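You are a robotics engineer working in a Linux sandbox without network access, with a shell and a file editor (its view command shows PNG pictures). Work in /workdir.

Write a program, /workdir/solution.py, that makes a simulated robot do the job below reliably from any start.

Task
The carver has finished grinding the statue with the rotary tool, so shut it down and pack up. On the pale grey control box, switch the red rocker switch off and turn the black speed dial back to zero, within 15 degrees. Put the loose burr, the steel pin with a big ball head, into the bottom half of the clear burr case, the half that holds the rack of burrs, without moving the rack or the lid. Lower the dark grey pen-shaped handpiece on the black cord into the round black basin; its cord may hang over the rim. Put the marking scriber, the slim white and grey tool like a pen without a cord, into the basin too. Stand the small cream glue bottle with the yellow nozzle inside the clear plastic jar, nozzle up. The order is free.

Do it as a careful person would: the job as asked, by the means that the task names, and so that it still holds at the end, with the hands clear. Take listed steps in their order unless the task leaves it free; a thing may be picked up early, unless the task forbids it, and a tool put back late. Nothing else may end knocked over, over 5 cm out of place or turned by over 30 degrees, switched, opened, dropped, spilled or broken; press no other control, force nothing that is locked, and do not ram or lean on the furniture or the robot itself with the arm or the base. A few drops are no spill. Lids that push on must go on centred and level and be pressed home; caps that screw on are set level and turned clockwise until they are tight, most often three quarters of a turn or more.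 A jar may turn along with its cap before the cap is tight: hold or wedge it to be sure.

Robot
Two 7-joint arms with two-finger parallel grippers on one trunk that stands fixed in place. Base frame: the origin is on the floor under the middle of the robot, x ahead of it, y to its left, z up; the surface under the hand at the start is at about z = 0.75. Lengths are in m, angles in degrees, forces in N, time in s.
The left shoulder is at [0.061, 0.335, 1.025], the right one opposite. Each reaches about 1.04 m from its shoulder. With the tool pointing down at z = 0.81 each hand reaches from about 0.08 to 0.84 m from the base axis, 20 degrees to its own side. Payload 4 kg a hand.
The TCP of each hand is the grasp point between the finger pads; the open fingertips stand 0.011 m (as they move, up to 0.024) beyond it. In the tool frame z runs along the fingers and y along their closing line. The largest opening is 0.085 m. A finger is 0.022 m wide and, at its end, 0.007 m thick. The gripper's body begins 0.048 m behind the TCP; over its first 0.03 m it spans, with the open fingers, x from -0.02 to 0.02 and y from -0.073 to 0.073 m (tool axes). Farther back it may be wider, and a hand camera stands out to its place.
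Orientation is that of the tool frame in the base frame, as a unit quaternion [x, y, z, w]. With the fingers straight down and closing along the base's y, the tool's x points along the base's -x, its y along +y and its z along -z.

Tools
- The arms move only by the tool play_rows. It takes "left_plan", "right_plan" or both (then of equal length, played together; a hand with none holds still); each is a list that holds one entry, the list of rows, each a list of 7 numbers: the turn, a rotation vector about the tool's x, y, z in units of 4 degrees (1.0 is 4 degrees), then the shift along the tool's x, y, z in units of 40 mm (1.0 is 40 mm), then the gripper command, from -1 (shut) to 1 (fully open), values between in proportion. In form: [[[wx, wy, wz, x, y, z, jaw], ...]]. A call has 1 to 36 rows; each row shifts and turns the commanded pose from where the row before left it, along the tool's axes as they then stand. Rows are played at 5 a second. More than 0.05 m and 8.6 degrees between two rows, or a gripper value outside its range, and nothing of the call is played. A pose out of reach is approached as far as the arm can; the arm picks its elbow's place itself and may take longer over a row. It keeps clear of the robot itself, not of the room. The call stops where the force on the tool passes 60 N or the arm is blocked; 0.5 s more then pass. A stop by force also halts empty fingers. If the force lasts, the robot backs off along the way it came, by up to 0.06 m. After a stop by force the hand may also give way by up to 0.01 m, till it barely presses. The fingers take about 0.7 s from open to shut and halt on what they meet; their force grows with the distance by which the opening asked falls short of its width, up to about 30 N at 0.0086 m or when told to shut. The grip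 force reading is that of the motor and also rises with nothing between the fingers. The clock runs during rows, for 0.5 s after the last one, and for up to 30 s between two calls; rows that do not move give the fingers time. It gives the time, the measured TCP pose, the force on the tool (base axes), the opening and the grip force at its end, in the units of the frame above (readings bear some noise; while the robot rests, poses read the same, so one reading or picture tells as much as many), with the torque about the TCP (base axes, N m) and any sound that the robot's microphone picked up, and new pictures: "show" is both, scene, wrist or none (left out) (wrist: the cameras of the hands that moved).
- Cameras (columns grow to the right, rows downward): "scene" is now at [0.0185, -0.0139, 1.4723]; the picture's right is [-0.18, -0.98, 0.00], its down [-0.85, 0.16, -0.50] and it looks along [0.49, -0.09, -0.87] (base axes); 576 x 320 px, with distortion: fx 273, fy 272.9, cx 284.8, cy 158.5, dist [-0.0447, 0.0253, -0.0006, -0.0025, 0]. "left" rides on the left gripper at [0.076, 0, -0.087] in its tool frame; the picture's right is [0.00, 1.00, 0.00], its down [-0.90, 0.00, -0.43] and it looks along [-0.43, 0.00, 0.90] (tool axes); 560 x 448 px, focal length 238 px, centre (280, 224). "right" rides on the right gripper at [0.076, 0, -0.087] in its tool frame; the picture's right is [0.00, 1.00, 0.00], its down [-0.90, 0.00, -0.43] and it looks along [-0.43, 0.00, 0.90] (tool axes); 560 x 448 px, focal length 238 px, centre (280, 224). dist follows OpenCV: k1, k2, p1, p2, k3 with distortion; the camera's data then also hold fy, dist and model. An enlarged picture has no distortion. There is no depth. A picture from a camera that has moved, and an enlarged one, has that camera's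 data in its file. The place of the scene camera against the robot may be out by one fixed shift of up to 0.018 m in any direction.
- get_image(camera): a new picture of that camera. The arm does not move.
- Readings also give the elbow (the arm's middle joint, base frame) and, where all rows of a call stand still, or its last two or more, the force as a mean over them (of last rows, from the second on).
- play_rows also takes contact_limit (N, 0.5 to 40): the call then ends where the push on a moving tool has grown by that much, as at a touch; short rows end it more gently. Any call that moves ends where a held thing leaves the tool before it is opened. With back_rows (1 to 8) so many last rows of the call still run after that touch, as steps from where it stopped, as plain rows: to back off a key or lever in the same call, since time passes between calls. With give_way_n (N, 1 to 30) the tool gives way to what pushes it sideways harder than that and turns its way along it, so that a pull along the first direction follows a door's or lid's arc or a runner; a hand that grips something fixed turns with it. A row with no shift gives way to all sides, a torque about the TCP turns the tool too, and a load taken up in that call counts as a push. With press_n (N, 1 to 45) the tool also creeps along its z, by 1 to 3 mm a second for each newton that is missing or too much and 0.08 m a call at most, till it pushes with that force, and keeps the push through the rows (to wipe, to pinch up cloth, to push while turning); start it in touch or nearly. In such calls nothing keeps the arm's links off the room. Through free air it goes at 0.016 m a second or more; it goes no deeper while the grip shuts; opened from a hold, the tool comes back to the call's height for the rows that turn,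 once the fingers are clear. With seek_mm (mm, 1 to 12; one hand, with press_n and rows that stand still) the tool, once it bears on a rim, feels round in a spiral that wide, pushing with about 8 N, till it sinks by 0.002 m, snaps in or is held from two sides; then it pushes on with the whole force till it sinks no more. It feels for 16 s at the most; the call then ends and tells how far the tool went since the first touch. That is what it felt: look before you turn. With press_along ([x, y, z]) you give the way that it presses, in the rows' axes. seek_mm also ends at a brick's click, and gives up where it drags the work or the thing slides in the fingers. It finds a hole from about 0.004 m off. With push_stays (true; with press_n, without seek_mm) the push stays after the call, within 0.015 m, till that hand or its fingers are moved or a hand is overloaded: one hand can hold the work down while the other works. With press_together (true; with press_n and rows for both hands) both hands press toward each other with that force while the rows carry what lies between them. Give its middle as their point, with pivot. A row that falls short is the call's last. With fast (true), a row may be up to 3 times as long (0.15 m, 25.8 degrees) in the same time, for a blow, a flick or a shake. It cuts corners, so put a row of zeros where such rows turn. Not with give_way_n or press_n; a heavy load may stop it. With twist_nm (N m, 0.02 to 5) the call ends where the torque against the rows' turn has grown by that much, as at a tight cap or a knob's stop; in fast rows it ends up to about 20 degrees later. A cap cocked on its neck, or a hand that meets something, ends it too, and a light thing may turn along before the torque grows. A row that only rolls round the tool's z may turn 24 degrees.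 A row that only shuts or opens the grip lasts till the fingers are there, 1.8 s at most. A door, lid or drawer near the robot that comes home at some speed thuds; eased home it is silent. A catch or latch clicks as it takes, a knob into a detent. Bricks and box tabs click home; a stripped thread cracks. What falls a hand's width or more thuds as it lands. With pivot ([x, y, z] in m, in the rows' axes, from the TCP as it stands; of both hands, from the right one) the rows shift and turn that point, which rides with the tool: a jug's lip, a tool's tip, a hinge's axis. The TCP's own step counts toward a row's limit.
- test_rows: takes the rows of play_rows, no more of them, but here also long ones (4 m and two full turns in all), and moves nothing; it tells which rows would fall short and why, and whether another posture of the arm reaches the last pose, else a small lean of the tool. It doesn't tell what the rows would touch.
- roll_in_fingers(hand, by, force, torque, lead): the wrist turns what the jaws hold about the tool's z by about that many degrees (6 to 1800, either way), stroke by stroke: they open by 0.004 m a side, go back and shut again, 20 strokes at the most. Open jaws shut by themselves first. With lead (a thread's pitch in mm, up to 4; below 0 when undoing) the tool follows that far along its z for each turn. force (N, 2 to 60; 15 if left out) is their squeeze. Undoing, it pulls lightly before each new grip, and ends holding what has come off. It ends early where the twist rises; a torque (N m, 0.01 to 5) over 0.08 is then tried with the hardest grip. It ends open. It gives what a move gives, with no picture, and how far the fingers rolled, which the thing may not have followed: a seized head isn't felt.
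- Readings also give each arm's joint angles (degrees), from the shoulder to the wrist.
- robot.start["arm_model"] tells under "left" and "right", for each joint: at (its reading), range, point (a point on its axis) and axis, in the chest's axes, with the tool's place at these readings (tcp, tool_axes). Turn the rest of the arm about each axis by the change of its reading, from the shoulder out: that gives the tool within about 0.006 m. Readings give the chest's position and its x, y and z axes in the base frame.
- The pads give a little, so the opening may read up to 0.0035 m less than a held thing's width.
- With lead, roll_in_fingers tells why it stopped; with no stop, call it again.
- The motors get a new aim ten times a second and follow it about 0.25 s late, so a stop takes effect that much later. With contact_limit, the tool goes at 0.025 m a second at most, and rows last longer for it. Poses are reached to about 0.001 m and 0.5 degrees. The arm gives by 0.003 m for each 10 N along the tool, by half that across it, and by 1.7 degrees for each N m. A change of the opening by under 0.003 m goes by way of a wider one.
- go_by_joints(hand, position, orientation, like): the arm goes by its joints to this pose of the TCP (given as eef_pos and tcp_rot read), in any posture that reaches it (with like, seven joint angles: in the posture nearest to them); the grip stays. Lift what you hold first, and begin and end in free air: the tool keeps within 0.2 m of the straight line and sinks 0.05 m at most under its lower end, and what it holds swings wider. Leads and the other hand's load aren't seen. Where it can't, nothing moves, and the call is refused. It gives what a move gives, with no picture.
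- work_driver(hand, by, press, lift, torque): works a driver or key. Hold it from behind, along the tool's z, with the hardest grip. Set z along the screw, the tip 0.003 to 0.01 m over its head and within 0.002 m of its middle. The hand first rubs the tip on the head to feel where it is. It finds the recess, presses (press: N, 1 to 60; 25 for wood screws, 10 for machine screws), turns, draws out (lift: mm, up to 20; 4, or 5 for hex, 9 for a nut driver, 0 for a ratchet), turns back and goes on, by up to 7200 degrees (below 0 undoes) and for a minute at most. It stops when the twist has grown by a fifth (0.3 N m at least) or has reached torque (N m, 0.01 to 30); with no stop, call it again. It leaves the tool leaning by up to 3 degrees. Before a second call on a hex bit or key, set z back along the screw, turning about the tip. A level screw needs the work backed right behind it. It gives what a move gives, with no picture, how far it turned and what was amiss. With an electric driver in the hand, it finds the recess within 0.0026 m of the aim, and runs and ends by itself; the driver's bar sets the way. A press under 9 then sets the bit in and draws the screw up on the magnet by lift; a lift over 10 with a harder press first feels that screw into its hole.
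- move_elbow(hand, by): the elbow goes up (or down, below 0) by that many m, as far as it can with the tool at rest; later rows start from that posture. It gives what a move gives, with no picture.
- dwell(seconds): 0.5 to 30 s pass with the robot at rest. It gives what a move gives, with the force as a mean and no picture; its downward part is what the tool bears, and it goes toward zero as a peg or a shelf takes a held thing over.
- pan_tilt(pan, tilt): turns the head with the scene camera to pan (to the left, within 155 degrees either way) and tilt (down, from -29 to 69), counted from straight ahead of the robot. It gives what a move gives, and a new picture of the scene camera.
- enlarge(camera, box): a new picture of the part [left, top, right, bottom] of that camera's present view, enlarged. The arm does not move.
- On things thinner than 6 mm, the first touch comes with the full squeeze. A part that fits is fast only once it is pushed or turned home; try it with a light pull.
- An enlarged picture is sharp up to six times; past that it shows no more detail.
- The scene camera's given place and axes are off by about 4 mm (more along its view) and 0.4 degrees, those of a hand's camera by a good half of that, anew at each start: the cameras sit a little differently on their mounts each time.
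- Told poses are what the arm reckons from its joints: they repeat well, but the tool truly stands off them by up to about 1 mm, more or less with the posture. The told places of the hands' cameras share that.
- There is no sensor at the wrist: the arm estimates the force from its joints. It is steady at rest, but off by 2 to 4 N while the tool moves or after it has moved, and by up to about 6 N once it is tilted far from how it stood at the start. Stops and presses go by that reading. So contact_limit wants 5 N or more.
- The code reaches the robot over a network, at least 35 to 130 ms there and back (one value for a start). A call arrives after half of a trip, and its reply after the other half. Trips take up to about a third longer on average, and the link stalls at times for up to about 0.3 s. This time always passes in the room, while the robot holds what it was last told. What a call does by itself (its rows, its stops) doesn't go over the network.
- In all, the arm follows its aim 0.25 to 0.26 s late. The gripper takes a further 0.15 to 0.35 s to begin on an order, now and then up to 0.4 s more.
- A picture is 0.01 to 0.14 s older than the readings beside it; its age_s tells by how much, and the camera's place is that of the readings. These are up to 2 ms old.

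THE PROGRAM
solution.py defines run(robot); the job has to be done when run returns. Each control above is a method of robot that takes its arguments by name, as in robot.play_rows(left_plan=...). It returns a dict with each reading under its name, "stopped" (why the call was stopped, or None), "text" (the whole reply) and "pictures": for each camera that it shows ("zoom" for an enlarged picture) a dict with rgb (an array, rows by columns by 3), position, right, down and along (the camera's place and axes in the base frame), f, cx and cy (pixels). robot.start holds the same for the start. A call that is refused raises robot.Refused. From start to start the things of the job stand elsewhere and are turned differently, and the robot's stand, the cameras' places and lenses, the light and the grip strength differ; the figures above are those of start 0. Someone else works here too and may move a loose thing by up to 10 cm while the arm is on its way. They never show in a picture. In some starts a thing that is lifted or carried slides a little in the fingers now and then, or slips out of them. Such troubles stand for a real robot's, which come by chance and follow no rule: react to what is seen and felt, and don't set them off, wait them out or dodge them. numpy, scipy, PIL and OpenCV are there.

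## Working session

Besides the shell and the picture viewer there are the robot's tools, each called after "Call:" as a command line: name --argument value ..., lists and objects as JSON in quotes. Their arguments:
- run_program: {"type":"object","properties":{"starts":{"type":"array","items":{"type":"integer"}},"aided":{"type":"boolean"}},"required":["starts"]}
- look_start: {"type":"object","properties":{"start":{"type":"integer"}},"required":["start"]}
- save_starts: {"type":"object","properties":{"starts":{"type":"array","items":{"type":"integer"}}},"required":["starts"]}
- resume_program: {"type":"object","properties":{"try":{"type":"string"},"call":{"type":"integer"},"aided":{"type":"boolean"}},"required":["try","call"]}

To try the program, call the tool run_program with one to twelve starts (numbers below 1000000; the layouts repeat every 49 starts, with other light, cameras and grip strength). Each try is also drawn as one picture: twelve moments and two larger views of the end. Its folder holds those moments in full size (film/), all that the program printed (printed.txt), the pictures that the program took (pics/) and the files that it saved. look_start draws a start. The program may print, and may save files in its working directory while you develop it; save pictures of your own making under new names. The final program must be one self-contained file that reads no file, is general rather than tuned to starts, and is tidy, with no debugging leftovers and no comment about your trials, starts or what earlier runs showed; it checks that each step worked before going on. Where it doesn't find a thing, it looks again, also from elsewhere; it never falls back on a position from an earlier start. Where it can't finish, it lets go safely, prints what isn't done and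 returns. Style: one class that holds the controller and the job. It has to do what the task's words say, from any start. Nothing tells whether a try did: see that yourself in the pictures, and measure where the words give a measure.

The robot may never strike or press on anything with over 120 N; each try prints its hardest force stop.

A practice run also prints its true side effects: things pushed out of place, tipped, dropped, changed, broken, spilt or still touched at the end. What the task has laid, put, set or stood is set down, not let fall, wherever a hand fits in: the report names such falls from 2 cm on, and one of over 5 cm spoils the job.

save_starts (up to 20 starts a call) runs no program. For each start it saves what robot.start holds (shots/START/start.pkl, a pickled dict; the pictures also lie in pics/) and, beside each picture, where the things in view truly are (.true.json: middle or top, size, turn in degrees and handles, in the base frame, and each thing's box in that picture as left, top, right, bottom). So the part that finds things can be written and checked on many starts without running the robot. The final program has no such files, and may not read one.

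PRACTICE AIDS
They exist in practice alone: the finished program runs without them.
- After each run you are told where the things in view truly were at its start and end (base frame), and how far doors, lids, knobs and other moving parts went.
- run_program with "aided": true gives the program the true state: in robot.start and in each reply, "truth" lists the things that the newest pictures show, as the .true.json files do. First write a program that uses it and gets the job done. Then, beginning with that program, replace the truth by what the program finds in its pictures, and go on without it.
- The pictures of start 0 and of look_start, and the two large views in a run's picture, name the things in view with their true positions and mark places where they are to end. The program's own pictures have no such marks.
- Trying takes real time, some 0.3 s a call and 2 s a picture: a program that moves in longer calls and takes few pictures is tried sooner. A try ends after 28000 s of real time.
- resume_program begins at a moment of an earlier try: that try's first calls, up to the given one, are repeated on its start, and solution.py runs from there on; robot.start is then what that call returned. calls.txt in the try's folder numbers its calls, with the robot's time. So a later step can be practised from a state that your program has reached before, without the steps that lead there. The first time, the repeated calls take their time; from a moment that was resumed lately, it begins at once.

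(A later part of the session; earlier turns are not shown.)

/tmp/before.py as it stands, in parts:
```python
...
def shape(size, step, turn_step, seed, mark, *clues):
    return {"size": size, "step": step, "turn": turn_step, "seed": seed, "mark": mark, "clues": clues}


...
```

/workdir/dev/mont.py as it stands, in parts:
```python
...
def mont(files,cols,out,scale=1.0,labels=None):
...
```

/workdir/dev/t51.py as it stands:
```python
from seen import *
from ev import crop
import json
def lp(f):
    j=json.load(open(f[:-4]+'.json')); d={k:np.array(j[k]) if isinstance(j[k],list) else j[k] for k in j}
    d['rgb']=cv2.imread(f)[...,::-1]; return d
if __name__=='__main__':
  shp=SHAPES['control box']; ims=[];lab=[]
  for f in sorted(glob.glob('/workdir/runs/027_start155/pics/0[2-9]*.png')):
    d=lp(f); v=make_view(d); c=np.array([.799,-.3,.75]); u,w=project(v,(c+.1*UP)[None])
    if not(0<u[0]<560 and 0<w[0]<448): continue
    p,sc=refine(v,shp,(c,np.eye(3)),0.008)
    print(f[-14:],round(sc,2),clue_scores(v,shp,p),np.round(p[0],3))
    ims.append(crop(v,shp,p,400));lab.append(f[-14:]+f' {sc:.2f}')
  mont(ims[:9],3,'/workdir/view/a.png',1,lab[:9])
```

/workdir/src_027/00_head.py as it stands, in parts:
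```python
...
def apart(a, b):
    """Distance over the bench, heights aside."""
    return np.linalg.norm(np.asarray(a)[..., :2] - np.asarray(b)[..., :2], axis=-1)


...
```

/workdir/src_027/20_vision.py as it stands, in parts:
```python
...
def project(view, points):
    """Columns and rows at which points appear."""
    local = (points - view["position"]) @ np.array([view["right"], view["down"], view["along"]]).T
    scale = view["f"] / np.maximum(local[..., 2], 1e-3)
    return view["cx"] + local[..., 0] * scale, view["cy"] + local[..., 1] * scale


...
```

Call:
run_program --starts '[155,158,159,160,161,162,163,164,165,166,167,168]'

```text
start 155: the program ran to its end; ended at 272 s after 164 calls; force stops 0; side effects: none; picture: runs/028_start155/film.png
truly, at the start (base frame, m): power switch middle [0.739, -0.266, 0.842], turned to 14.0 degrees (shut -14.0, open 14.0); speed dial middle [0.799, -0.3, 0.853], turned to 150.0 degrees (shut 0.0, open 270.0); round burr middle [0.386, -0.34, 0.753], turned -90.0 degrees; burr case top [0.345, -0.239, 0.754], turned -85.0 degrees; rotary handpiece middle [0.676, 0.281, 0.763], turned 126.0 degrees; black rubber basin top [0.34, 0.04, 0.754], turned -90.0 degrees; marking scriber middle [0.506, 0.263, 0.759], turned 98.0 degrees; glue bottle middle [0.29, 0.366, 0.799], turned -98.0 degrees; plastic jar top [0.4, 0.32, 0.753], turned -90.0 degrees; plastic jar middle [0.4, 0.32, 0.797], turned -90.0 degrees; black rubber basin middle [0.34, 0.04, 0.786], turned -90.0 degrees; whetstone soaking trough middle [0.56, -0.625, 0.777], turned 0.0 degrees; needle burr middle [0.341, -0.289, 0.781], turned -85.0 degrees; ball burr middle [0.34, -0.283, 0.779], turned -85.0 degrees; large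 whetstone middle [0.58, -0.53, 0.764], turned -10.0 degrees; drum burr middle [0.338, -0.277, 0.776], turned -85.0 degrees
truly, at the end (base frame, m): power switch middle [0.737, -0.266, 0.842], turned to -14.0 degrees (shut -14.0, open 14.0); speed dial middle [0.799, -0.3, 0.853], turned to 4.7 degrees (shut 0.0, open 270.0); round burr middle [0.371, -0.24, 0.757], turned 176.0 degrees; burr case top [0.345, -0.239, 0.754], turned -85.0 degrees; rotary handpiece middle [0.348, 0.05, 0.785], turned -156.0 degrees; black rubber basin top [0.34, 0.04, 0.754], turned -90.0 degrees; marking scriber middle [0.314, 0.021, 0.763], turned 132.0 degrees; glue bottle middle [0.401, 0.319, 0.803], turned -113.0 degrees; plastic jar middle [0.4, 0.32, 0.797], turned -90.0 degrees; whetstone soaking trough middle [0.56, -0.625, 0.777], turned 0.0 degrees; large whetstone middle [0.58, -0.53, 0.764], turned -10.0 degrees; drum burr middle [0.337, -0.248, 0.781], turned -85.0 degrees; burr rack middle [0.331, -0.24, 0.765], turned to 72.1 degrees (shut 0.0, open 75.0); rough prop block middle [0.689, 0.486, 0.772], turned -149.0 degrees; rough prop block middle [0.659, 0.649, 0.772], turned -143.0 degrees
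truly, parts that move: power switch turns from -14 (shut) to 14 (open) degrees: 14 at the start, -14 to 14 on the way, -14 at the end; speed dial turns from 0 (shut) to 270 (open) degrees: 150 at the start, 4.7 to 150.1 on the way, 4.7 at the end; collet ring turns from 0 (shut) to 60 (open) degrees: -0 at the start, -0 to -0 on the way, 0 at the end; burr rack turns from 0 (shut) to 75 (open) degrees: 72.1 at the start, 72.1 to 72.1 on the way, 72.1 at the end; burr case lid turns from 0 (shut) to 180 (open) degrees: 180 at the start, 180 to 180 on the way, 180 at the end; direction switch slides from 0 (shut) to 16 (open) mm: 0 at the start, 0 to 0 on the way, 0 at the end
All done.

start 158: the program ran to its end; ended at 289 s after 179 calls; force stops 0; side effects: none; picture: runs/028_start158/film.png
truly, at the start (base frame, m): power switch middle [0.739, -0.266, 0.842], turned to 14.0 degrees (shut -14.0, open 14.0); speed dial middle [0.799, -0.3, 0.853], turned to 150.0 degrees (shut 0.0, open 270.0); round burr middle [0.386, -0.34, 0.753], turned -90.0 degrees; burr case top [0.314, -0.202, 0.754], turned 123.0 degrees; rotary handpiece middle [0.676, 0.281, 0.763], turned 126.0 degrees; black rubber basin top [0.34, 0.04, 0.754], turned -90.0 degrees; marking scriber middle [0.506, 0.263, 0.759], turned 98.0 degrees; glue bottle middle [0.361, 0.459, 0.799], turned -155.0 degrees; plastic jar top [0.4, 0.32, 0.753], turned -90.0 degrees; plastic jar middle [0.4, 0.32, 0.797], turned -90.0 degrees; black rubber basin middle [0.34, 0.04, 0.786], turned -90.0 degrees; whetstone soaking trough middle [0.56, -0.625, 0.777], turned 0.0 degrees; large whetstone middle [0.58, -0.53, 0.764], turned -10.0 degrees; collet ring middle [0.676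, 0.281, 0.763], turned to -0.0 degrees (shut 0.0, open 60.0); drum burr middle [0.348, -0.238, 0.781], turned 123.0 degrees; cone burr middle [0.339, -0.224, 0.781], turned 123.0 degrees
truly, at the end (base frame, m): power switch middle [0.738, -0.266, 0.842], turned to -14.0 degrees (shut -14.0, open 14.0); speed dial middle [0.799, -0.3, 0.853], turned to -0.0 degrees (shut 0.0, open 270.0); round burr middle [0.311, -0.225, 0.757], turned 50.0 degrees; burr case top [0.314, -0.202, 0.754], turned 123.0 degrees; rotary handpiece middle [0.349, 0.049, 0.785], turned -158.0 degrees; black rubber basin top [0.34, 0.04, 0.754], turned -90.0 degrees; marking scriber middle [0.318, 0.018, 0.763], turned 132.0 degrees; glue bottle middle [0.402, 0.321, 0.803], turned -170.0 degrees; plastic jar middle [0.4, 0.32, 0.797], turned -90.0 degrees; whetstone soaking trough middle [0.56, -0.625, 0.777], turned 0.0 degrees; large whetstone middle [0.58, -0.53, 0.764], turned -10.0 degrees; drum burr middle [0.348, -0.238, 0.781], turned 123.0 degrees; rough prop block middle [0.689, 0.486, 0.772], turned -149.0 degrees; rough prop block middle [0.659, 0.649, 0.772], turned -143.0 degrees
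truly, parts that move: power switch turns from -14 (shut) to 14 (open) degrees: 14 at the start, -14 to 14 on the way, -14 at the end; speed dial turns from 0 (shut) to 270 (open) degrees: 150 at the start, -0 to 150 on the way, -0 at the end; collet ring turns from 0 (shut) to 60 (open) degrees: -0 at the start, -0 to -0 on the way, 0 at the end; burr rack turns from 0 (shut) to 75 (open) degrees: 72.1 at the start, 72.1 to 72.1 on the way, 72.1 at the end; direction switch slides from 0 (shut) to 16 (open) mm: 0 at the start, 0 to 0 on the way, 0 at the end; burr case lid turns from 0 (shut) to 180 (open) degrees: 180 at the start, 180 to 180 on the way, 180 at the end
All done.

start 159: the program ran to its end; ended at 278 s after 156 calls; force stops 0; side effects: none; picture: runs/028_start159/film.png
truly, at the start (base frame, m): power switch middle [0.739, -0.266, 0.842], turned to 14.0 degrees (shut -14.0, open 14.0); speed dial middle [0.799, -0.3, 0.853], turned to 150.0 degrees (shut 0.0, open 270.0); round burr middle [0.386, -0.34, 0.753], turned -90.0 degrees; burr case top [0.251, -0.178, 0.754], turned -30.0 degrees; rotary handpiece middle [0.676, 0.281, 0.763], turned 126.0 degrees; black rubber basin top [0.34, 0.04, 0.754], turned -90.0 degrees; marking scriber middle [0.506, 0.263, 0.759], turned 98.0 degrees; glue bottle middle [0.215, 0.281, 0.799], turned 105.0 degrees; plastic jar top [0.4, 0.32, 0.753], turned -90.0 degrees; plastic jar middle [0.4, 0.32, 0.797], turned -90.0 degrees; black rubber basin middle [0.34, 0.04, 0.786], turned -90.0 degrees; whetstone soaking trough middle [0.56, -0.625, 0.777], turned 0.0 degrees; large whetstone middle [0.58, -0.53, 0.764], turned -10.0 degrees; collet ring middle [0.676, 0.281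, 0.763], turned to -0.0 degrees (shut 0.0, open 60.0); handpiece cord middle [0.609, -0.079, 0.753]
truly, at the end (base frame, m): power switch middle [0.737, -0.266, 0.842], turned to -14.0 degrees (shut -14.0, open 14.0); speed dial middle [0.799, -0.3, 0.853], turned to 1.6 degrees (shut 0.0, open 270.0); burr case top [0.251, -0.178, 0.754], turned -30.0 degrees; rotary handpiece middle [0.35, 0.049, 0.786], turned -158.0 degrees; black rubber basin top [0.34, 0.04, 0.754], turned -90.0 degrees; marking scriber middle [0.317, 0.018, 0.763], turned 132.0 degrees; glue bottle middle [0.399, 0.326, 0.803], turned 120.0 degrees; plastic jar top [0.4, 0.32, 0.753], turned -90.0 degrees; plastic jar middle [0.4, 0.32, 0.797], turned -90.0 degrees; whetstone soaking trough middle [0.56, -0.625, 0.777], turned 0.0 degrees; large whetstone middle [0.58, -0.53, 0.764], turned -10.0 degrees; rough prop block middle [0.689, 0.486, 0.772], turned -149.0 degrees; rough prop block middle [0.659, 0.649, 0.772], turned -143.0 degrees
truly, parts that move: power switch turns from -14 (shut) to 14 (open) degrees: 14 at the start, -14 to 14 on the way, -14 at the end; speed dial turns from 0 (shut) to 270 (open) degrees: 150 at the start, 1.6 to 150 on the way, 1.6 at the end; collet ring turns from 0 (shut) to 60 (open) degrees: -0 at the start, -0 to -0 on the way, 0 at the end; burr rack turns from 0 (shut) to 75 (open) degrees: 72.1 at the start, 72.1 to 72.1 on the way, 72.1 at the end; burr case lid turns from 0 (shut) to 180 (open) degrees: 180 at the start, 180 to 180 on the way, 180 at the end; direction switch slides from 0 (shut) to 16 (open) mm: 0 at the start, 0 to 0 on the way, 0 at the end
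All done.

start 160: the program ran to its end; ended at 275 s after 160 calls; force stops 0; side effects: none; picture: runs/028_start160/film.png
truly, at the start (base frame, m): power switch middle [0.739, -0.266, 0.842], turned to 14.0 degrees (shut -14.0, open 14.0); speed dial middle [0.799, -0.3, 0.853], turned to 150.0 degrees (shut 0.0, open 270.0); round burr middle [0.386, -0.34, 0.753], turned -90.0 degrees; burr case top [0.283, -0.143, 0.754], turned 6.0 degrees; rotary handpiece middle [0.676, 0.281, 0.763], turned 126.0 degrees; black rubber basin top [0.34, 0.04, 0.754], turned -90.0 degrees; marking scriber middle [0.506, 0.263, 0.759], turned 98.0 degrees; glue bottle middle [0.298, 0.431, 0.799], turned -109.0 degrees; plastic jar top [0.4, 0.32, 0.753], turned -90.0 degrees; plastic jar middle [0.4, 0.32, 0.797], turned -90.0 degrees; collet ring middle [0.676, 0.281, 0.763], turned to -0.0 degrees (shut 0.0, open 60.0); whetstone soaking trough middle [0.56, -0.625, 0.777], turned 0.0 degrees; large whetstone middle [0.58, -0.53, 0.764], turned -10.0 degrees; rough prop block middle [0.689, 0.486, 0.772], turned -149.0 degrees; black rubber basin middle [0.34, 0.04, 0.786], turned -90.0 degrees
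truly, at the end (base frame, m): power switch middle [0.737, -0.266, 0.842], turned to -14.0 degrees (shut -14.0, open 14.0); speed dial middle [0.799, -0.3, 0.853], turned to 1.1 degrees (shut 0.0, open 270.0); round burr middle [0.283, -0.123, 0.757], turned 95.0 degrees; burr case top [0.283, -0.143, 0.754], turned 6.0 degrees; rotary handpiece middle [0.35, 0.051, 0.785], turned -157.0 degrees; black rubber basin top [0.34, 0.04, 0.754], turned -90.0 degrees; marking scriber middle [0.319, 0.019, 0.763], turned 131.0 degrees; glue bottle middle [0.401, 0.322, 0.803], turned -123.0 degrees; plastic jar top [0.4, 0.32, 0.753], turned -90.0 degrees; plastic jar middle [0.4, 0.32, 0.797], turned -90.0 degrees; whetstone soaking trough middle [0.56, -0.625, 0.777], turned 0.0 degrees; large whetstone middle [0.58, -0.53, 0.764], turned -10.0 degrees; rough prop block middle [0.689, 0.486, 0.772], turned -149.0 degrees; rough prop block middle [0.659, 0.649, 0.772], turned -143.0 degrees
truly, parts that move: power switch turns from -14 (shut) to 14 (open) degrees: 14 at the start, -14 to 14 on the way, -14 at the end; speed dial turns from 0 (shut) to 270 (open) degrees: 150 at the start, 1.1 to 150 on the way, 1.1 at the end; collet ring turns from 0 (shut) to 60 (open) degrees: -0 at the start, -0 to -0 on the way, 0 at the end; direction switch slides from 0 (shut) to 16 (open) mm: 0 at the start, 0 to 0 on the way, -0 at the end; burr rack turns from 0 (shut) to 75 (open) degrees: 72.1 at the start, 72.1 to 72.1 on the way, 72.1 at the end; burr case lid turns from 0 (shut) to 180 (open) degrees: 180 at the start, 180 to 180 on the way, 180 at the end
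All done.

start 161: the program ran to its end; ended at 269 s after 157 calls; force stops 0; side effects: none; picture: runs/028_start161/film.png
truly, at the start (base frame, m): power switch middle [0.739, -0.316, 0.842], turned to 14.0 degrees (shut -14.0, open 14.0); speed dial middle [0.799, -0.35, 0.853], turned to 150.0 degrees (shut 0.0, open 270.0); round burr middle [0.386, -0.39, 0.753], turned -90.0 degrees; burr case top [0.301, -0.22, 0.754], turned -104.0 degrees; rotary handpiece middle [0.676, 0.231, 0.763], turned 126.0 degrees; black rubber basin top [0.34, -0.01, 0.754], turned -90.0 degrees; marking scriber middle [0.506, 0.213, 0.759], turned 98.0 degrees; glue bottle middle [0.234, 0.346, 0.799], turned -39.0 degrees; plastic jar top [0.4, 0.27, 0.753], turned -90.0 degrees; plastic jar middle [0.4, 0.27, 0.797], turned -90.0 degrees; collet ring middle [0.676, 0.231, 0.763], turned to -0.0 degrees (shut 0.0, open 60.0); drum burr middle [0.291, -0.227, 0.781], turned -104.0 degrees; black rubber basin middle [0.34, -0.01, 0.786], turned -90.0 degrees; burr rack middle [0.287, -0.217, 0.765], turned to 72.1 degrees (shut 0.0, open 75.0); burr case middle [0.301, -0.22, 0.756], turned -104.0 degrees; handpiece cord middle [0.609, -0.129, 0.753]
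truly, at the end (base frame, m): power switch middle [0.737, -0.316, 0.842], turned to -14.0 degrees (shut -14.0, open 14.0); speed dial middle [0.799, -0.35, 0.853], turned to 0.5 degrees (shut 0.0, open 270.0); round burr middle [0.321, -0.226, 0.757], turned -12.0 degrees; burr case top [0.301, -0.22, 0.754], turned -104.0 degrees; rotary handpiece middle [0.336, -0.017, 0.786], turned -160.0 degrees; black rubber basin top [0.34, -0.01, 0.754], turned -90.0 degrees; marking scriber middle [0.363, 0.01, 0.763], turned 131.0 degrees; glue bottle middle [0.4, 0.272, 0.803], turned -24.0 degrees; plastic jar middle [0.4, 0.27, 0.797], turned -90.0 degrees; large whetstone middle [0.58, -0.58, 0.764], turned -10.0 degrees; whetstone soaking trough middle [0.56, -0.675, 0.777], turned 0.0 degrees; handpiece rest middle [0.56, -0.35, 0.765], turned -90.0 degrees; rough prop block middle [0.659, 0.599, 0.772], turned -143.0 degrees; rough prop block middle [0.689, 0.436, 0.772], turned -149.0 degrees
truly, parts that move: power switch turns from -14 (shut) to 14 (open) degrees: 14 at the start, -14 to 14 on the way, -14 at the end; speed dial turns from 0 (shut) to 270 (open) degrees: 150 at the start, 0.5 to 150.2 on the way, 0.5 at the end; collet ring turns from 0 (shut) to 60 (open) degrees: -0 at the start, -0 to -0 on the way, 0 at the end; burr rack turns from 0 (shut) to 75 (open) degrees: 72.1 at the start, 72.1 to 72.1 on the way, 72.1 at the end; burr case lid turns from 0 (shut) to 180 (open) degrees: 180 at the start, 180 to 180 on the way, 180 at the end; direction switch slides from 0 (shut) to 16 (open) mm: 0 at the start, 0 to 0 on the way, 0 at the end
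All done.

start 162: the program ran to its end; ended at 264 s after 156 calls; force stops 0; side effects: none; picture: runs/028_start162/film.png
truly, at the start (base frame, m): power switch middle [0.739, -0.266, 0.842], turned to 14.0 degrees (shut -14.0, open 14.0); speed dial middle [0.799, -0.3, 0.853], turned to 150.0 degrees (shut 0.0, open 270.0); round burr middle [0.386, -0.34, 0.753], turned -90.0 degrees; burr case top [0.25, -0.269, 0.754], turned 27.0 degrees; rotary handpiece middle [0.676, 0.281, 0.763], turned 126.0 degrees; black rubber basin top [0.34, 0.04, 0.754], turned -90.0 degrees; marking scriber middle [0.506, 0.263, 0.759], turned 98.0 degrees; glue bottle middle [0.299, 0.288, 0.799], turned -44.0 degrees; plastic jar top [0.4, 0.32, 0.753], turned -90.0 degrees; plastic jar middle [0.4, 0.32, 0.797], turned -90.0 degrees; black rubber basin middle [0.34, 0.04, 0.786], turned -90.0 degrees; burr case lid middle [0.285, -0.338, 0.753], turned to 180.0 degrees (shut 0.0, open 180.0); whetstone soaking trough middle [0.56, -0.625, 0.777], turned 0.0 degrees; drum burr middle [0.21, -0.299, 0.781], turned 27.0 degrees; ball burr middle [0.216, -0.297, 0.778], turned 27.0 degrees; cone burr middle [0.226, -0.291, 0.781], turned 27.0 degrees
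truly, at the end (base frame, m): power switch middle [0.737, -0.266, 0.842], turned to -14.0 degrees (shut -14.0, open 14.0); speed dial middle [0.799, -0.3, 0.853], turned to 1.2 degrees (shut 0.0, open 270.0); round burr middle [0.242, -0.278, 0.757], turned -74.0 degrees; burr case top [0.25, -0.269, 0.754], turned 27.0 degrees; rotary handpiece middle [0.334, 0.037, 0.785], turned -149.0 degrees; black rubber basin top [0.34, 0.04, 0.754], turned -90.0 degrees; marking scriber middle [0.356, 0.064, 0.763], turned 144.0 degrees; glue bottle middle [0.401, 0.321, 0.803], turned -28.0 degrees; plastic jar top [0.4, 0.32, 0.753], turned -90.0 degrees; plastic jar middle [0.4, 0.32, 0.797], turned -90.0 degrees; whetstone soaking trough middle [0.56, -0.625, 0.777], turned 0.0 degrees; large whetstone middle [0.58, -0.53, 0.764], turned -10.0 degrees; burr case lid middle [0.285, -0.338, 0.753], turned to 180.0 degrees (shut 0.0, open 180.0); drum burr middle [0.21, -0.299, 0.781], turned 27.0 degrees; cone burr middle [0.226, -0.291, 0.781], turned 27.0 degrees; ball burr middle [0.216, -0.297, 0.778], turned 27.0 degrees
truly, parts that move: power switch turns from -14 (shut) to 14 (open) degrees: 14 at the start, -14 to 14 on the way, -14 at the end; speed dial turns from 0 (shut) to 270 (open) degrees: 150 at the start, 1.2 to 150.1 on the way, 1.2 at the end; burr case lid turns from 0 (shut) to 180 (open) degrees: 180 at the start, 180 to 180 on the way, 180 at the end; collet ring turns from 0 (shut) to 60 (open) degrees: -0 at the start, -0 to -0 on the way, 0 at the end; burr rack turns from 0 (shut) to 75 (open) degrees: 72.1 at the start, 72.1 to 72.1 on the way, 72.1 at the end; direction switch slides from 0 (shut) to 16 (open) mm: 0 at the start, 0 to 0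 on the way, 0 at the end
All done.

start 163: the program ran to its end; ended at 295 s after 167 calls; force stops 0; side effects: none; picture: runs/028_start163/film.png
truly, at the start (base frame, m): power switch middle [0.739, -0.216, 0.842], turned to 14.0 degrees (shut -14.0, open 14.0); speed dial middle [0.799, -0.25, 0.853], turned to 150.0 degrees (shut 0.0, open 270.0); round burr middle [0.386, -0.29, 0.753], turned -90.0 degrees; burr case top [0.273, -0.222, 0.754], turned 146.0 degrees; rotary handpiece middle [0.677, 0.331, 0.763], turned 126.0 degrees; black rubber basin top [0.34, 0.09, 0.754], turned -90.0 degrees; marking scriber middle [0.506, 0.313, 0.759], turned 98.0 degrees; glue bottle middle [0.387, 0.262, 0.799], turned -3.0 degrees; plastic jar top [0.4, 0.37, 0.753], turned -90.0 degrees; whetstone soaking trough middle [0.56, -0.575, 0.777], turned 0.0 degrees; plastic jar middle [0.4, 0.37, 0.797], turned -90.0 degrees; large whetstone middle [0.58, -0.48, 0.764], turned -10.0 degrees; black rubber basin middle [0.34, 0.09, 0.786], turned -90.0 degrees; collet ring middle [0.676, 0.331, 0.763], turned to -0.0 degrees (shut 0.0, open 60.0)
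truly, at the end (base frame, m): power switch middle [0.737, -0.216, 0.842], turned to -14.0 degrees (shut -14.0, open 14.0); speed dial middle [0.799, -0.25, 0.853], turned to 1.5 degrees (shut 0.0, open 270.0); round burr middle [0.282, -0.221, 0.757], turned 57.0 degrees; burr case top [0.273, -0.222, 0.754], turned 146.0 degrees; rotary handpiece middle [0.349, 0.101, 0.785], turned -156.0 degrees; black rubber basin top [0.34, 0.09, 0.754], turned -90.0 degrees; marking scriber middle [0.318, 0.069, 0.763], turned 132.0 degrees; glue bottle middle [0.401, 0.371, 0.803], turned 12.0 degrees; plastic jar top [0.4, 0.37, 0.753], turned -90.0 degrees; plastic jar middle [0.4, 0.37, 0.797], turned -90.0 degrees; whetstone soaking trough middle [0.56, -0.575, 0.777], turned 0.0 degrees; large whetstone middle [0.58, -0.48, 0.764], turned -10.0 degrees; drum burr middle [0.319, -0.243, 0.781], turned 146.0 degrees; rough prop block middle [0.689, 0.536, 0.772], turned -149.0 degrees
truly, parts that move: power switch turns from -14 (shut) to 14 (open) degrees: 14 at the start, -14 to 14 on the way, -14 at the end; speed dial turns from 0 (shut) to 270 (open) degrees: 150 at the start, 1.5 to 150 on the way, 1.5 at the end; collet ring turns from 0 (shut) to 60 (open) degrees: -0 at the start, -0 to -0 on the way, 0 at the end; burr rack turns from 0 (shut) to 75 (open) degrees: 72.1 at the start, 72.1 to 72.1 on the way, 72.1 at the end; burr case lid turns from 0 (shut) to 180 (open) degrees: 180 at the start, 180 to 180 on the way, 180 at the end; direction switch slides from 0 (shut) to 16 (open) mm: 0 at the start, 0 to 0 on the way, 0 at the end
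All done.

start 164: the program ran to its end; ended at 277 s after 158 calls; force stops 0; side effects: none; picture: runs/028_start164/film.png
truly, at the start (base frame, m): power switch middle [0.739, -0.316, 0.842], turned to 14.0 degrees (shut -14.0, open 14.0); speed dial middle [0.799, -0.35, 0.853], turned to 150.0 degrees (shut 0.0, open 270.0); round burr middle [0.386, -0.39, 0.753], turned -90.0 degrees; burr case top [0.261, -0.223, 0.754], turned 99.0 degrees; rotary handpiece middle [0.676, 0.231, 0.763], turned 126.0 degrees; black rubber basin top [0.34, -0.01, 0.754], turned -90.0 degrees; marking scriber middle [0.506, 0.213, 0.759], turned 98.0 degrees; glue bottle middle [0.197, 0.198, 0.799], turned 174.0 degrees; plastic jar top [0.4, 0.27, 0.753], turned -90.0 degrees; whetstone soaking trough middle [0.56, -0.675, 0.777], turned 0.0 degrees; plastic jar middle [0.4, 0.27, 0.797], turned -90.0 degrees; large whetstone middle [0.58, -0.58, 0.764], turned -10.0 degrees; black rubber basin middle [0.34, -0.01, 0.786], turned -90.0 degrees; collet ring middle [0.676, 0.231, 0.763], turned to -0.0 degrees (shut 0.0, open 60.0)
truly, at the end (base frame, m): power switch middle [0.737, -0.317, 0.842], turned to -14.0 degrees (shut -14.0, open 14.0); speed dial middle [0.8, -0.348, 0.853], turned to 1.6 degrees (shut 0.0, open 270.0); round burr middle [0.239, -0.236, 0.757], turned 5.0 degrees; burr case top [0.261, -0.223, 0.754], turned 99.0 degrees; rotary handpiece middle [0.348, 0.001, 0.785], turned -155.0 degrees; black rubber basin top [0.34, -0.01, 0.754], turned -90.0 degrees; marking scriber middle [0.316, -0.03, 0.763], turned 132.0 degrees; glue bottle middle [0.397, 0.272, 0.803], turned -141.0 degrees; plastic jar middle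 [0.4, 0.27, 0.797], turned -90.0 degrees; large whetstone middle [0.58, -0.58, 0.764], turned -10.0 degrees; whetstone soaking trough middle [0.56, -0.675, 0.777], turned 0.0 degrees; drum burr middle [0.277, -0.27, 0.781], turned 99.0 degrees; ball burr middle [0.277, -0.265, 0.778], turned 99.0 degrees; handpiece rest middle [0.56, -0.35, 0.765], turned -90.0 degrees; cone burr middle [0.275, -0.253, 0.781], turned 99.0 degrees; rough prop block middle [0.659, 0.599, 0.772], turned -143.0 degrees
truly, parts that move: power switch turns from -14 (shut) to 14 (open) degrees: 14 at the start, -14 to 14 on the way, -14 at the end; speed dial turns from 0 (shut) to 270 (open) degrees: 150 at the start, 1.6 to 150 on the way, 1.6 at the end; collet ring turns from 0 (shut) to 60 (open) degrees: -0 at the start, -0 to -0 on the way, 0 at the end; burr rack turns from 0 (shut) to 75 (open) degrees: 72.1 at the start, 72.1 to 72.1 on the way, 72.1 at the end; burr case lid turns from 0 (shut) to 180 (open) degrees: 180 at the start, 180 to 180 on the way, 180 at the end; direction switch slides from 0 (shut) to 16 (open) mm: 0 at the start, 0 to 0 on the way, 0 at the end
All done.

start 165: the program ran to its end; ended at 271 s after 166 calls; force stops 0; side effects: none; picture: runs/028_start165/film.png
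truly, at the start (base frame, m): power switch middle [0.789, -0.266, 0.842], turned to 14.0 degrees (shut -14.0, open 14.0); speed dial middle [0.849, -0.3, 0.853], turned to 150.0 degrees (shut 0.0, open 270.0); round burr middle [0.436, -0.34, 0.753], turned -90.0 degrees; burr case top [0.342, -0.284, 0.754], turned -95.0 degrees; rotary handpiece middle [0.726, 0.281, 0.763], turned 126.0 degrees; black rubber basin top [0.39, 0.04, 0.754], turned -90.0 degrees; marking scriber middle [0.556, 0.263, 0.759], turned 98.0 degrees; glue bottle middle [0.438, 0.447, 0.799], turned 164.0 degrees; plastic jar top [0.45, 0.32, 0.753], turned -90.0 degrees; whetstone soaking trough middle [0.61, -0.625, 0.777], turned 0.0 degrees; plastic jar middle [0.45, 0.32, 0.797], turned -90.0 degrees; black rubber basin middle [0.39, 0.04, 0.786], turned -90.0 degrees; large whetstone middle [0.63, -0.53, 0.764], turned -10.0 degrees; needle burr middle [0.329, -0.332, 0.781], turned -95.0 degrees; ball burr middle [0.329, -0.327, 0.779], turned -95.0 degrees; flame burr middle [0.331, -0.315, 0.781], turned -95.0 degrees
truly, at the end (base frame, m): power switch middle [0.786, -0.267, 0.842], turned to -14.0 degrees (shut -14.0, open 14.0); speed dial middle [0.849, -0.3, 0.853], turned to 1.3 degrees (shut 0.0, open 270.0); round burr middle [0.354, -0.286, 0.757], turned -173.0 degrees; burr case top [0.342, -0.284, 0.754], turned -95.0 degrees; rotary handpiece middle [0.384, 0.037, 0.785], turned -146.0 degrees; black rubber basin top [0.39, 0.04, 0.754], turned -90.0 degrees; marking scriber middle [0.405, 0.066, 0.763], turned 144.0 degrees; glue bottle middle [0.453, 0.32, 0.803], turned 149.0 degrees; plastic jar top [0.45, 0.32, 0.753], turned -90.0 degrees; plastic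 jar middle [0.45, 0.32, 0.797], turned -90.0 degrees; whetstone soaking trough middle [0.61, -0.625, 0.777], turned 0.0 degrees; large whetstone middle [0.63, -0.53, 0.764], turned -10.0 degrees; burr rack middle [0.328, -0.283, 0.765], turned to 72.1 degrees (shut 0.0, open 75.0); burr case middle [0.342, -0.284, 0.756], turned -95.0 degrees; burr case lid middle [0.265, -0.277, 0.753], turned to 180.0 degrees (shut 0.0, open 180.0)
truly, parts that move: power switch turns from -14 (shut) to 14 (open) degrees: 14 at the start, -14 to 14 on the way, -14 at the end; speed dial turns from 0 (shut) to 270 (open) degrees: 150 at the start, 1.3 to 150.1 on the way, 1.3 at the end; collet ring turns from 0 (shut) to 60 (open) degrees: -0 at the start, -0 to -0 on the way, 0 at the end; burr rack turns from 0 (shut) to 75 (open) degrees: 72.1 at the start, 72.1 to 72.1 on the way, 72.1 at the end; burr case lid turns from 0 (shut) to 180 (open) degrees: 180 at the start, 180 to 180 on the way, 180 at the end; direction switch slides from 0 (shut) to 16 (open) mm: 0 at the start, 0 to 0 on the way, 0 at the end
All done.

start 166: the program ran to its end; ended at 270 s after 159 calls; force stops 0; side effects: none; picture: runs/028_start166/film.png
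truly, at the start (base frame, m): power switch middle [0.789, -0.316, 0.842], turned to 14.0 degrees (shut -14.0, open 14.0); speed dial middle [0.849, -0.35, 0.853], turned to 150.0 degrees (shut 0.0, open 270.0); round burr middle [0.436, -0.39, 0.753], turned -90.0 degrees; burr case top [0.306, -0.259, 0.754], turned 20.0 degrees; rotary handpiece middle [0.726, 0.231, 0.763], turned 126.0 degrees; black rubber basin top [0.39, -0.01, 0.754], turned -90.0 degrees; marking scriber middle [0.556, 0.213, 0.759], turned 98.0 degrees; glue bottle middle [0.29, 0.149, 0.799], turned 65.0 degrees; plastic jar top [0.45, 0.27, 0.753], turned -90.0 degrees; plastic jar middle [0.45, 0.27, 0.797], turned -90.0 degrees; black rubber basin middle [0.39, -0.01, 0.786], turned -90.0 degrees; collet ring middle [0.726, 0.231, 0.763], turned to -0.0 degrees (shut 0.0, open 60.0); burr case lid middle [0.332, -0.332, 0.753], turned to 180.0 degrees (shut 0.0, open 180.0)
truly, at the end (base frame, m): power switch middle [0.787, -0.316, 0.842], turned to -14.0 degrees (shut -14.0, open 14.0); speed dial middle [0.849, -0.349, 0.853], turned to 0.9 degrees (shut 0.0, open 270.0); round burr middle [0.302, -0.239, 0.757], turned 111.0 degrees; burr case top [0.306, -0.259, 0.754], turned 20.0 degrees; rotary handpiece middle [0.398, -0.001, 0.785], turned -156.0 degrees; black rubber basin top [0.39, -0.01, 0.754], turned -90.0 degrees; marking scriber middle [0.368, -0.031, 0.763], turned 131.0 degrees; glue bottle middle [0.452, 0.27, 0.803], turned 110.0 degrees; plastic jar middle [0.45, 0.27, 0.797], turned -90.0 degrees; burr case lid middle [0.332, -0.332, 0.753], turned to 180.0 degrees (shut 0.0, open 180.0); whetstone soaking trough middle [0.61, -0.675, 0.777], turned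 0.0 degrees; large whetstone middle [0.63, -0.58, 0.764], turned -10.0 degrees; drum burr middle [0.262, -0.284, 0.781], turned 20.0 degrees; cone burr middle [0.279, -0.278, 0.781], turned 20.0 degrees; ball burr middle [0.268, -0.283, 0.778], turned 20.0 degrees; drum burr middle [0.29, -0.275, 0.777], turned 20.0 degrees
truly, parts that move: power switch turns from -14 (shut) to 14 (open) degrees: 14 at the start, -14 to 14 on the way, -14 at the end; speed dial turns from 0 (shut) to 270 (open) degrees: 150 at the start, 0.9 to 150 on the way, 0.9 at the end; collet ring turns from 0 (shut) to 60 (open) degrees: -0 at the start, -0 to -0 on the way, 0 at the end; burr case lid turns from 0 (shut) to 180 (open) degrees: 180 at the start, 180 to 180 on the way, 180 at the end; burr rack turns from 0 (shut) to 75 (open) degrees: 72.1 at the start, 72.1 to 72.1 on the way, 72.1 at the end; direction switch slides from 0 (shut) to 16 (open) mm: 0 at the start, 0 to 0 on the way, -0 at the end
All done.

start 167: the program ran to its end; ended at 264 s after 154 calls; force stops 0; side effects: none; picture: runs/028_start167/film.png
truly, at the start (base frame, m): power switch middle [0.739, -0.266, 0.842], turned to 14.0 degrees (shut -14.0, open 14.0); speed dial middle [0.799, -0.3, 0.853], turned to 150.0 degrees (shut 0.0, open 270.0); round burr middle [0.386, -0.34, 0.753], turned -90.0 degrees; burr case top [0.343, -0.151, 0.754], turned -30.0 degrees; rotary handpiece middle [0.676, 0.281, 0.763], turned 126.0 degrees; black rubber basin top [0.34, 0.04, 0.754], turned -90.0 degrees; marking scriber middle [0.506, 0.263, 0.759], turned 98.0 degrees; glue bottle middle [0.219, 0.433, 0.799], turned 153.0 degrees; plastic jar top [0.4, 0.32, 0.753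], turned -90.0 degrees; plastic jar middle [0.4, 0.32, 0.797], turned -90.0 degrees; black rubber basin middle [0.34, 0.04, 0.786], turned -90.0 degrees; whetstone soaking trough middle [0.56, -0.625, 0.777], turned 0.0 degrees; large whetstone middle [0.58, -0.53, 0.764], turned -10.0 degrees; collet ring middle [0.676, 0.281, 0.763], turned to -0.0 degrees (shut 0.0, open 60.0)
truly, at the end (base frame, m): power switch middle [0.737, -0.267, 0.842], turned to -14.0 degrees (shut -14.0, open 14.0); speed dial middle [0.8, -0.299, 0.853], turned to 1.0 degrees (shut 0.0, open 270.0); burr case top [0.343, -0.151, 0.754], turned -30.0 degrees; rotary handpiece middle [0.348, 0.051, 0.785], turned -157.0 degrees; black rubber basin top [0.34, 0.04, 0.754], turned -90.0 degrees; marking scriber middle [0.318, 0.02, 0.763], turned 132.0 degrees; glue bottle middle [0.396, 0.32, 0.803], turned 121.0 degrees; plastic jar top [0.4, 0.32, 0.753], turned -90.0 degrees; plastic jar middle [0.4, 0.32, 0.797], turned -90.0 degrees; whetstone soaking trough middle [0.56, -0.625, 0.777], turned 0.0 degrees; large whetstone middle [0.58, -0.53, 0.764], turned -10.0 degrees; rough prop block middle [0.689, 0.486, 0.772], turned -149.0 degrees; rough prop block middle [0.659, 0.649, 0.772], turned -143.0 degrees
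truly, parts that move: power switch turns from -14 (shut) to 14 (open) degrees: 14 at the start, -14 to 14 on the way, -14 at the end; speed dial turns from 0 (shut) to 270 (open) degrees: 150 at the start, 1 to 150 on the way, 1 at the end; collet ring turns from 0 (shut) to 60 (open) degrees: -0 at the start, -0 to -0 on the way, 0 at the end; direction switch slides from 0 (shut) to 16 (open) mm: 0 at the start, 0 to 0 on the way, -0 at the end; burr rack turns from 0 (shut) to 75 (open) degrees: 72.1 at the start, 72.1 to 72.1 on the way, 72.1 at the end; burr case lid turns from 0 (shut) to 180 (open) degrees: 180 at the start, 180 to 180 on the way, 180 at the end
All done.

start 168: the program ran to its end; ended at 322 s after 192 calls; force stops 0; side effects: none; picture: runs/028_start168/film.png
truly, at the start (base frame, m): power switch middle [0.739, -0.266, 0.842], turned to 14.0 degrees (shut -14.0, open 14.0); speed dial middle [0.799, -0.3, 0.853], turned to 150.0 degrees (shut 0.0, open 270.0); round burr middle [0.386, -0.34, 0.753], turned -90.0 degrees; burr case top [0.268, -0.214, 0.754], turned 108.0 degrees; rotary handpiece middle [0.676, 0.281, 0.763], turned 126.0 degrees; black rubber basin top [0.34, 0.04, 0.754], turned -90.0 degrees; marking scriber middle [0.506, 0.263, 0.759], turned 98.0 degrees; glue bottle middle [0.311, 0.423, 0.799], turned 126.0 degrees; plastic jar top [0.4, 0.32, 0.753], turned -90.0 degrees; plastic jar middle [0.4, 0.32, 0.797], turned -90.0 degrees; black rubber basin middle [0.34, 0.04, 0.786], turned -90.0 degrees; whetstone soaking trough middle [0.56, -0.625, 0.777], turned 0.0 degrees; large whetstone middle [0.58, -0.53, 0.764], turned -10.0 degrees; drum burr middle [0.292, -0.258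, 0.781], turned 108.0 degrees
truly, at the end (base frame, m): power switch middle [0.738, -0.266, 0.842], turned to -14.0 degrees (shut -14.0, open 14.0); speed dial middle [0.799, -0.3, 0.853], turned to 2.2 degrees (shut 0.0, open 270.0); round burr middle [0.245, -0.219, 0.757], turned 14.0 degrees; burr case top [0.268, -0.214, 0.754], turned 108.0 degrees; rotary handpiece middle [0.351, 0.05, 0.786], turned -159.0 degrees; black rubber basin top [0.34, 0.04, 0.754], turned -90.0 degrees; marking scriber middle [0.318, 0.018, 0.763], turned 132.0 degrees; glue bottle middle [0.398, 0.321, 0.803], turned 179.0 degrees; plastic jar middle [0.4, 0.32, 0.797], turned -90.0 degrees; whetstone soaking trough middle [0.56, -0.625, 0.777], turned 0.0 degrees; large whetstone middle [0.58, -0.53, 0.764], turned -10.0 degrees; drum burr middle [0.292, -0.258, 0.781], turned 108.0 degrees; cone burr middle [0.286, -0.242, 0.781], turned 108.0 degrees; rough prop block middle [0.689, 0.486, 0.772], turned -149.0 degrees; drum burr middle [0.284, -0.23, 0.777], turned 108.0 degrees; rough prop block middle [0.659, 0.649, 0.772], turned -143.0 degrees
truly, parts that move: power switch turns from -14 (shut) to 14 (open) degrees: 14 at the start, -14 to 14 on the way, -14 at the end; speed dial turns from 0 (shut) to 270 (open) degrees: 150 at the start, 2.2 to 150 on the way, 2.2 at the end; collet ring turns from 0 (shut) to 60 (open) degrees: -0 at the start, -0 to -0 on the way, 0 at the end; burr rack turns from 0 (shut) to 75 (open) degrees: 72.1 at the start, 72.1 to 72.1 on the way, 72.1 at the end; burr case lid turns from 0 (shut) to 180 (open) degrees: 180 at the start, 180 to 180 on the way, 180 at the end; direction switch slides from 0 (shut) to 16 (open) mm: 0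 at the start, 0 to 0 on the way, -0 at the end
Mishap: the bottle has slipped.
All done.
```

```bash
cd /workdir/dev; cat > t55.py <<'E'
from t51 import *
import sys
def last_on(run,c,r):
    best=None
    for f in sorted(glob.glob(run+'/pics/*.png')):
        if 'scene' in f or '/000_' in f: continue
        d=lp(f); u,w=project(d,c[None]); H,W=d['rgb'].shape[:2]; dist=(c-d['position'])@d['along']; h=r*d['f']/max(dist,1e-3)
        if .1<dist<.36 and .6*h<u[0]<W-.6*h and .6*h<w[0]<(H-.6*h if 'zoom' in f else 300) and apart(c,d['position'])<.16: best=(f,d,u[0],w[0],h)
    f,d,u,w,h=best; k=150/h
    return cv2.warpAffine(d['rgb'][...,::-1],np.array([[k,0,150-u*k],[0,k,150-w*k]]),(300,300),flags=cv2.INTER_CUBIC),f[-13:-4]
if __name__=='__main__':
  ims=[];lab=[]
  for s,case,bas,jar in [(159,(.251,-.178),(.34,.04),(.4,.32)),(167,(.343,-.151),(.34,.04),(.4,.32)),(168,(.268,-.214),(.34,.04),(.4,.32))]:
    for c,r in ((case,.08),(bas,.13),(jar,.08)):
        im,l=last_on(f'/workdir/runs/028_start{s}',np.array([*c,.76]),r); ims.append(im); lab.append(f'{s} {l}')
  mont(ims,3,'/workdir/view/a.png',1,lab)
E
python t55.py
```

```text
(no output)
```

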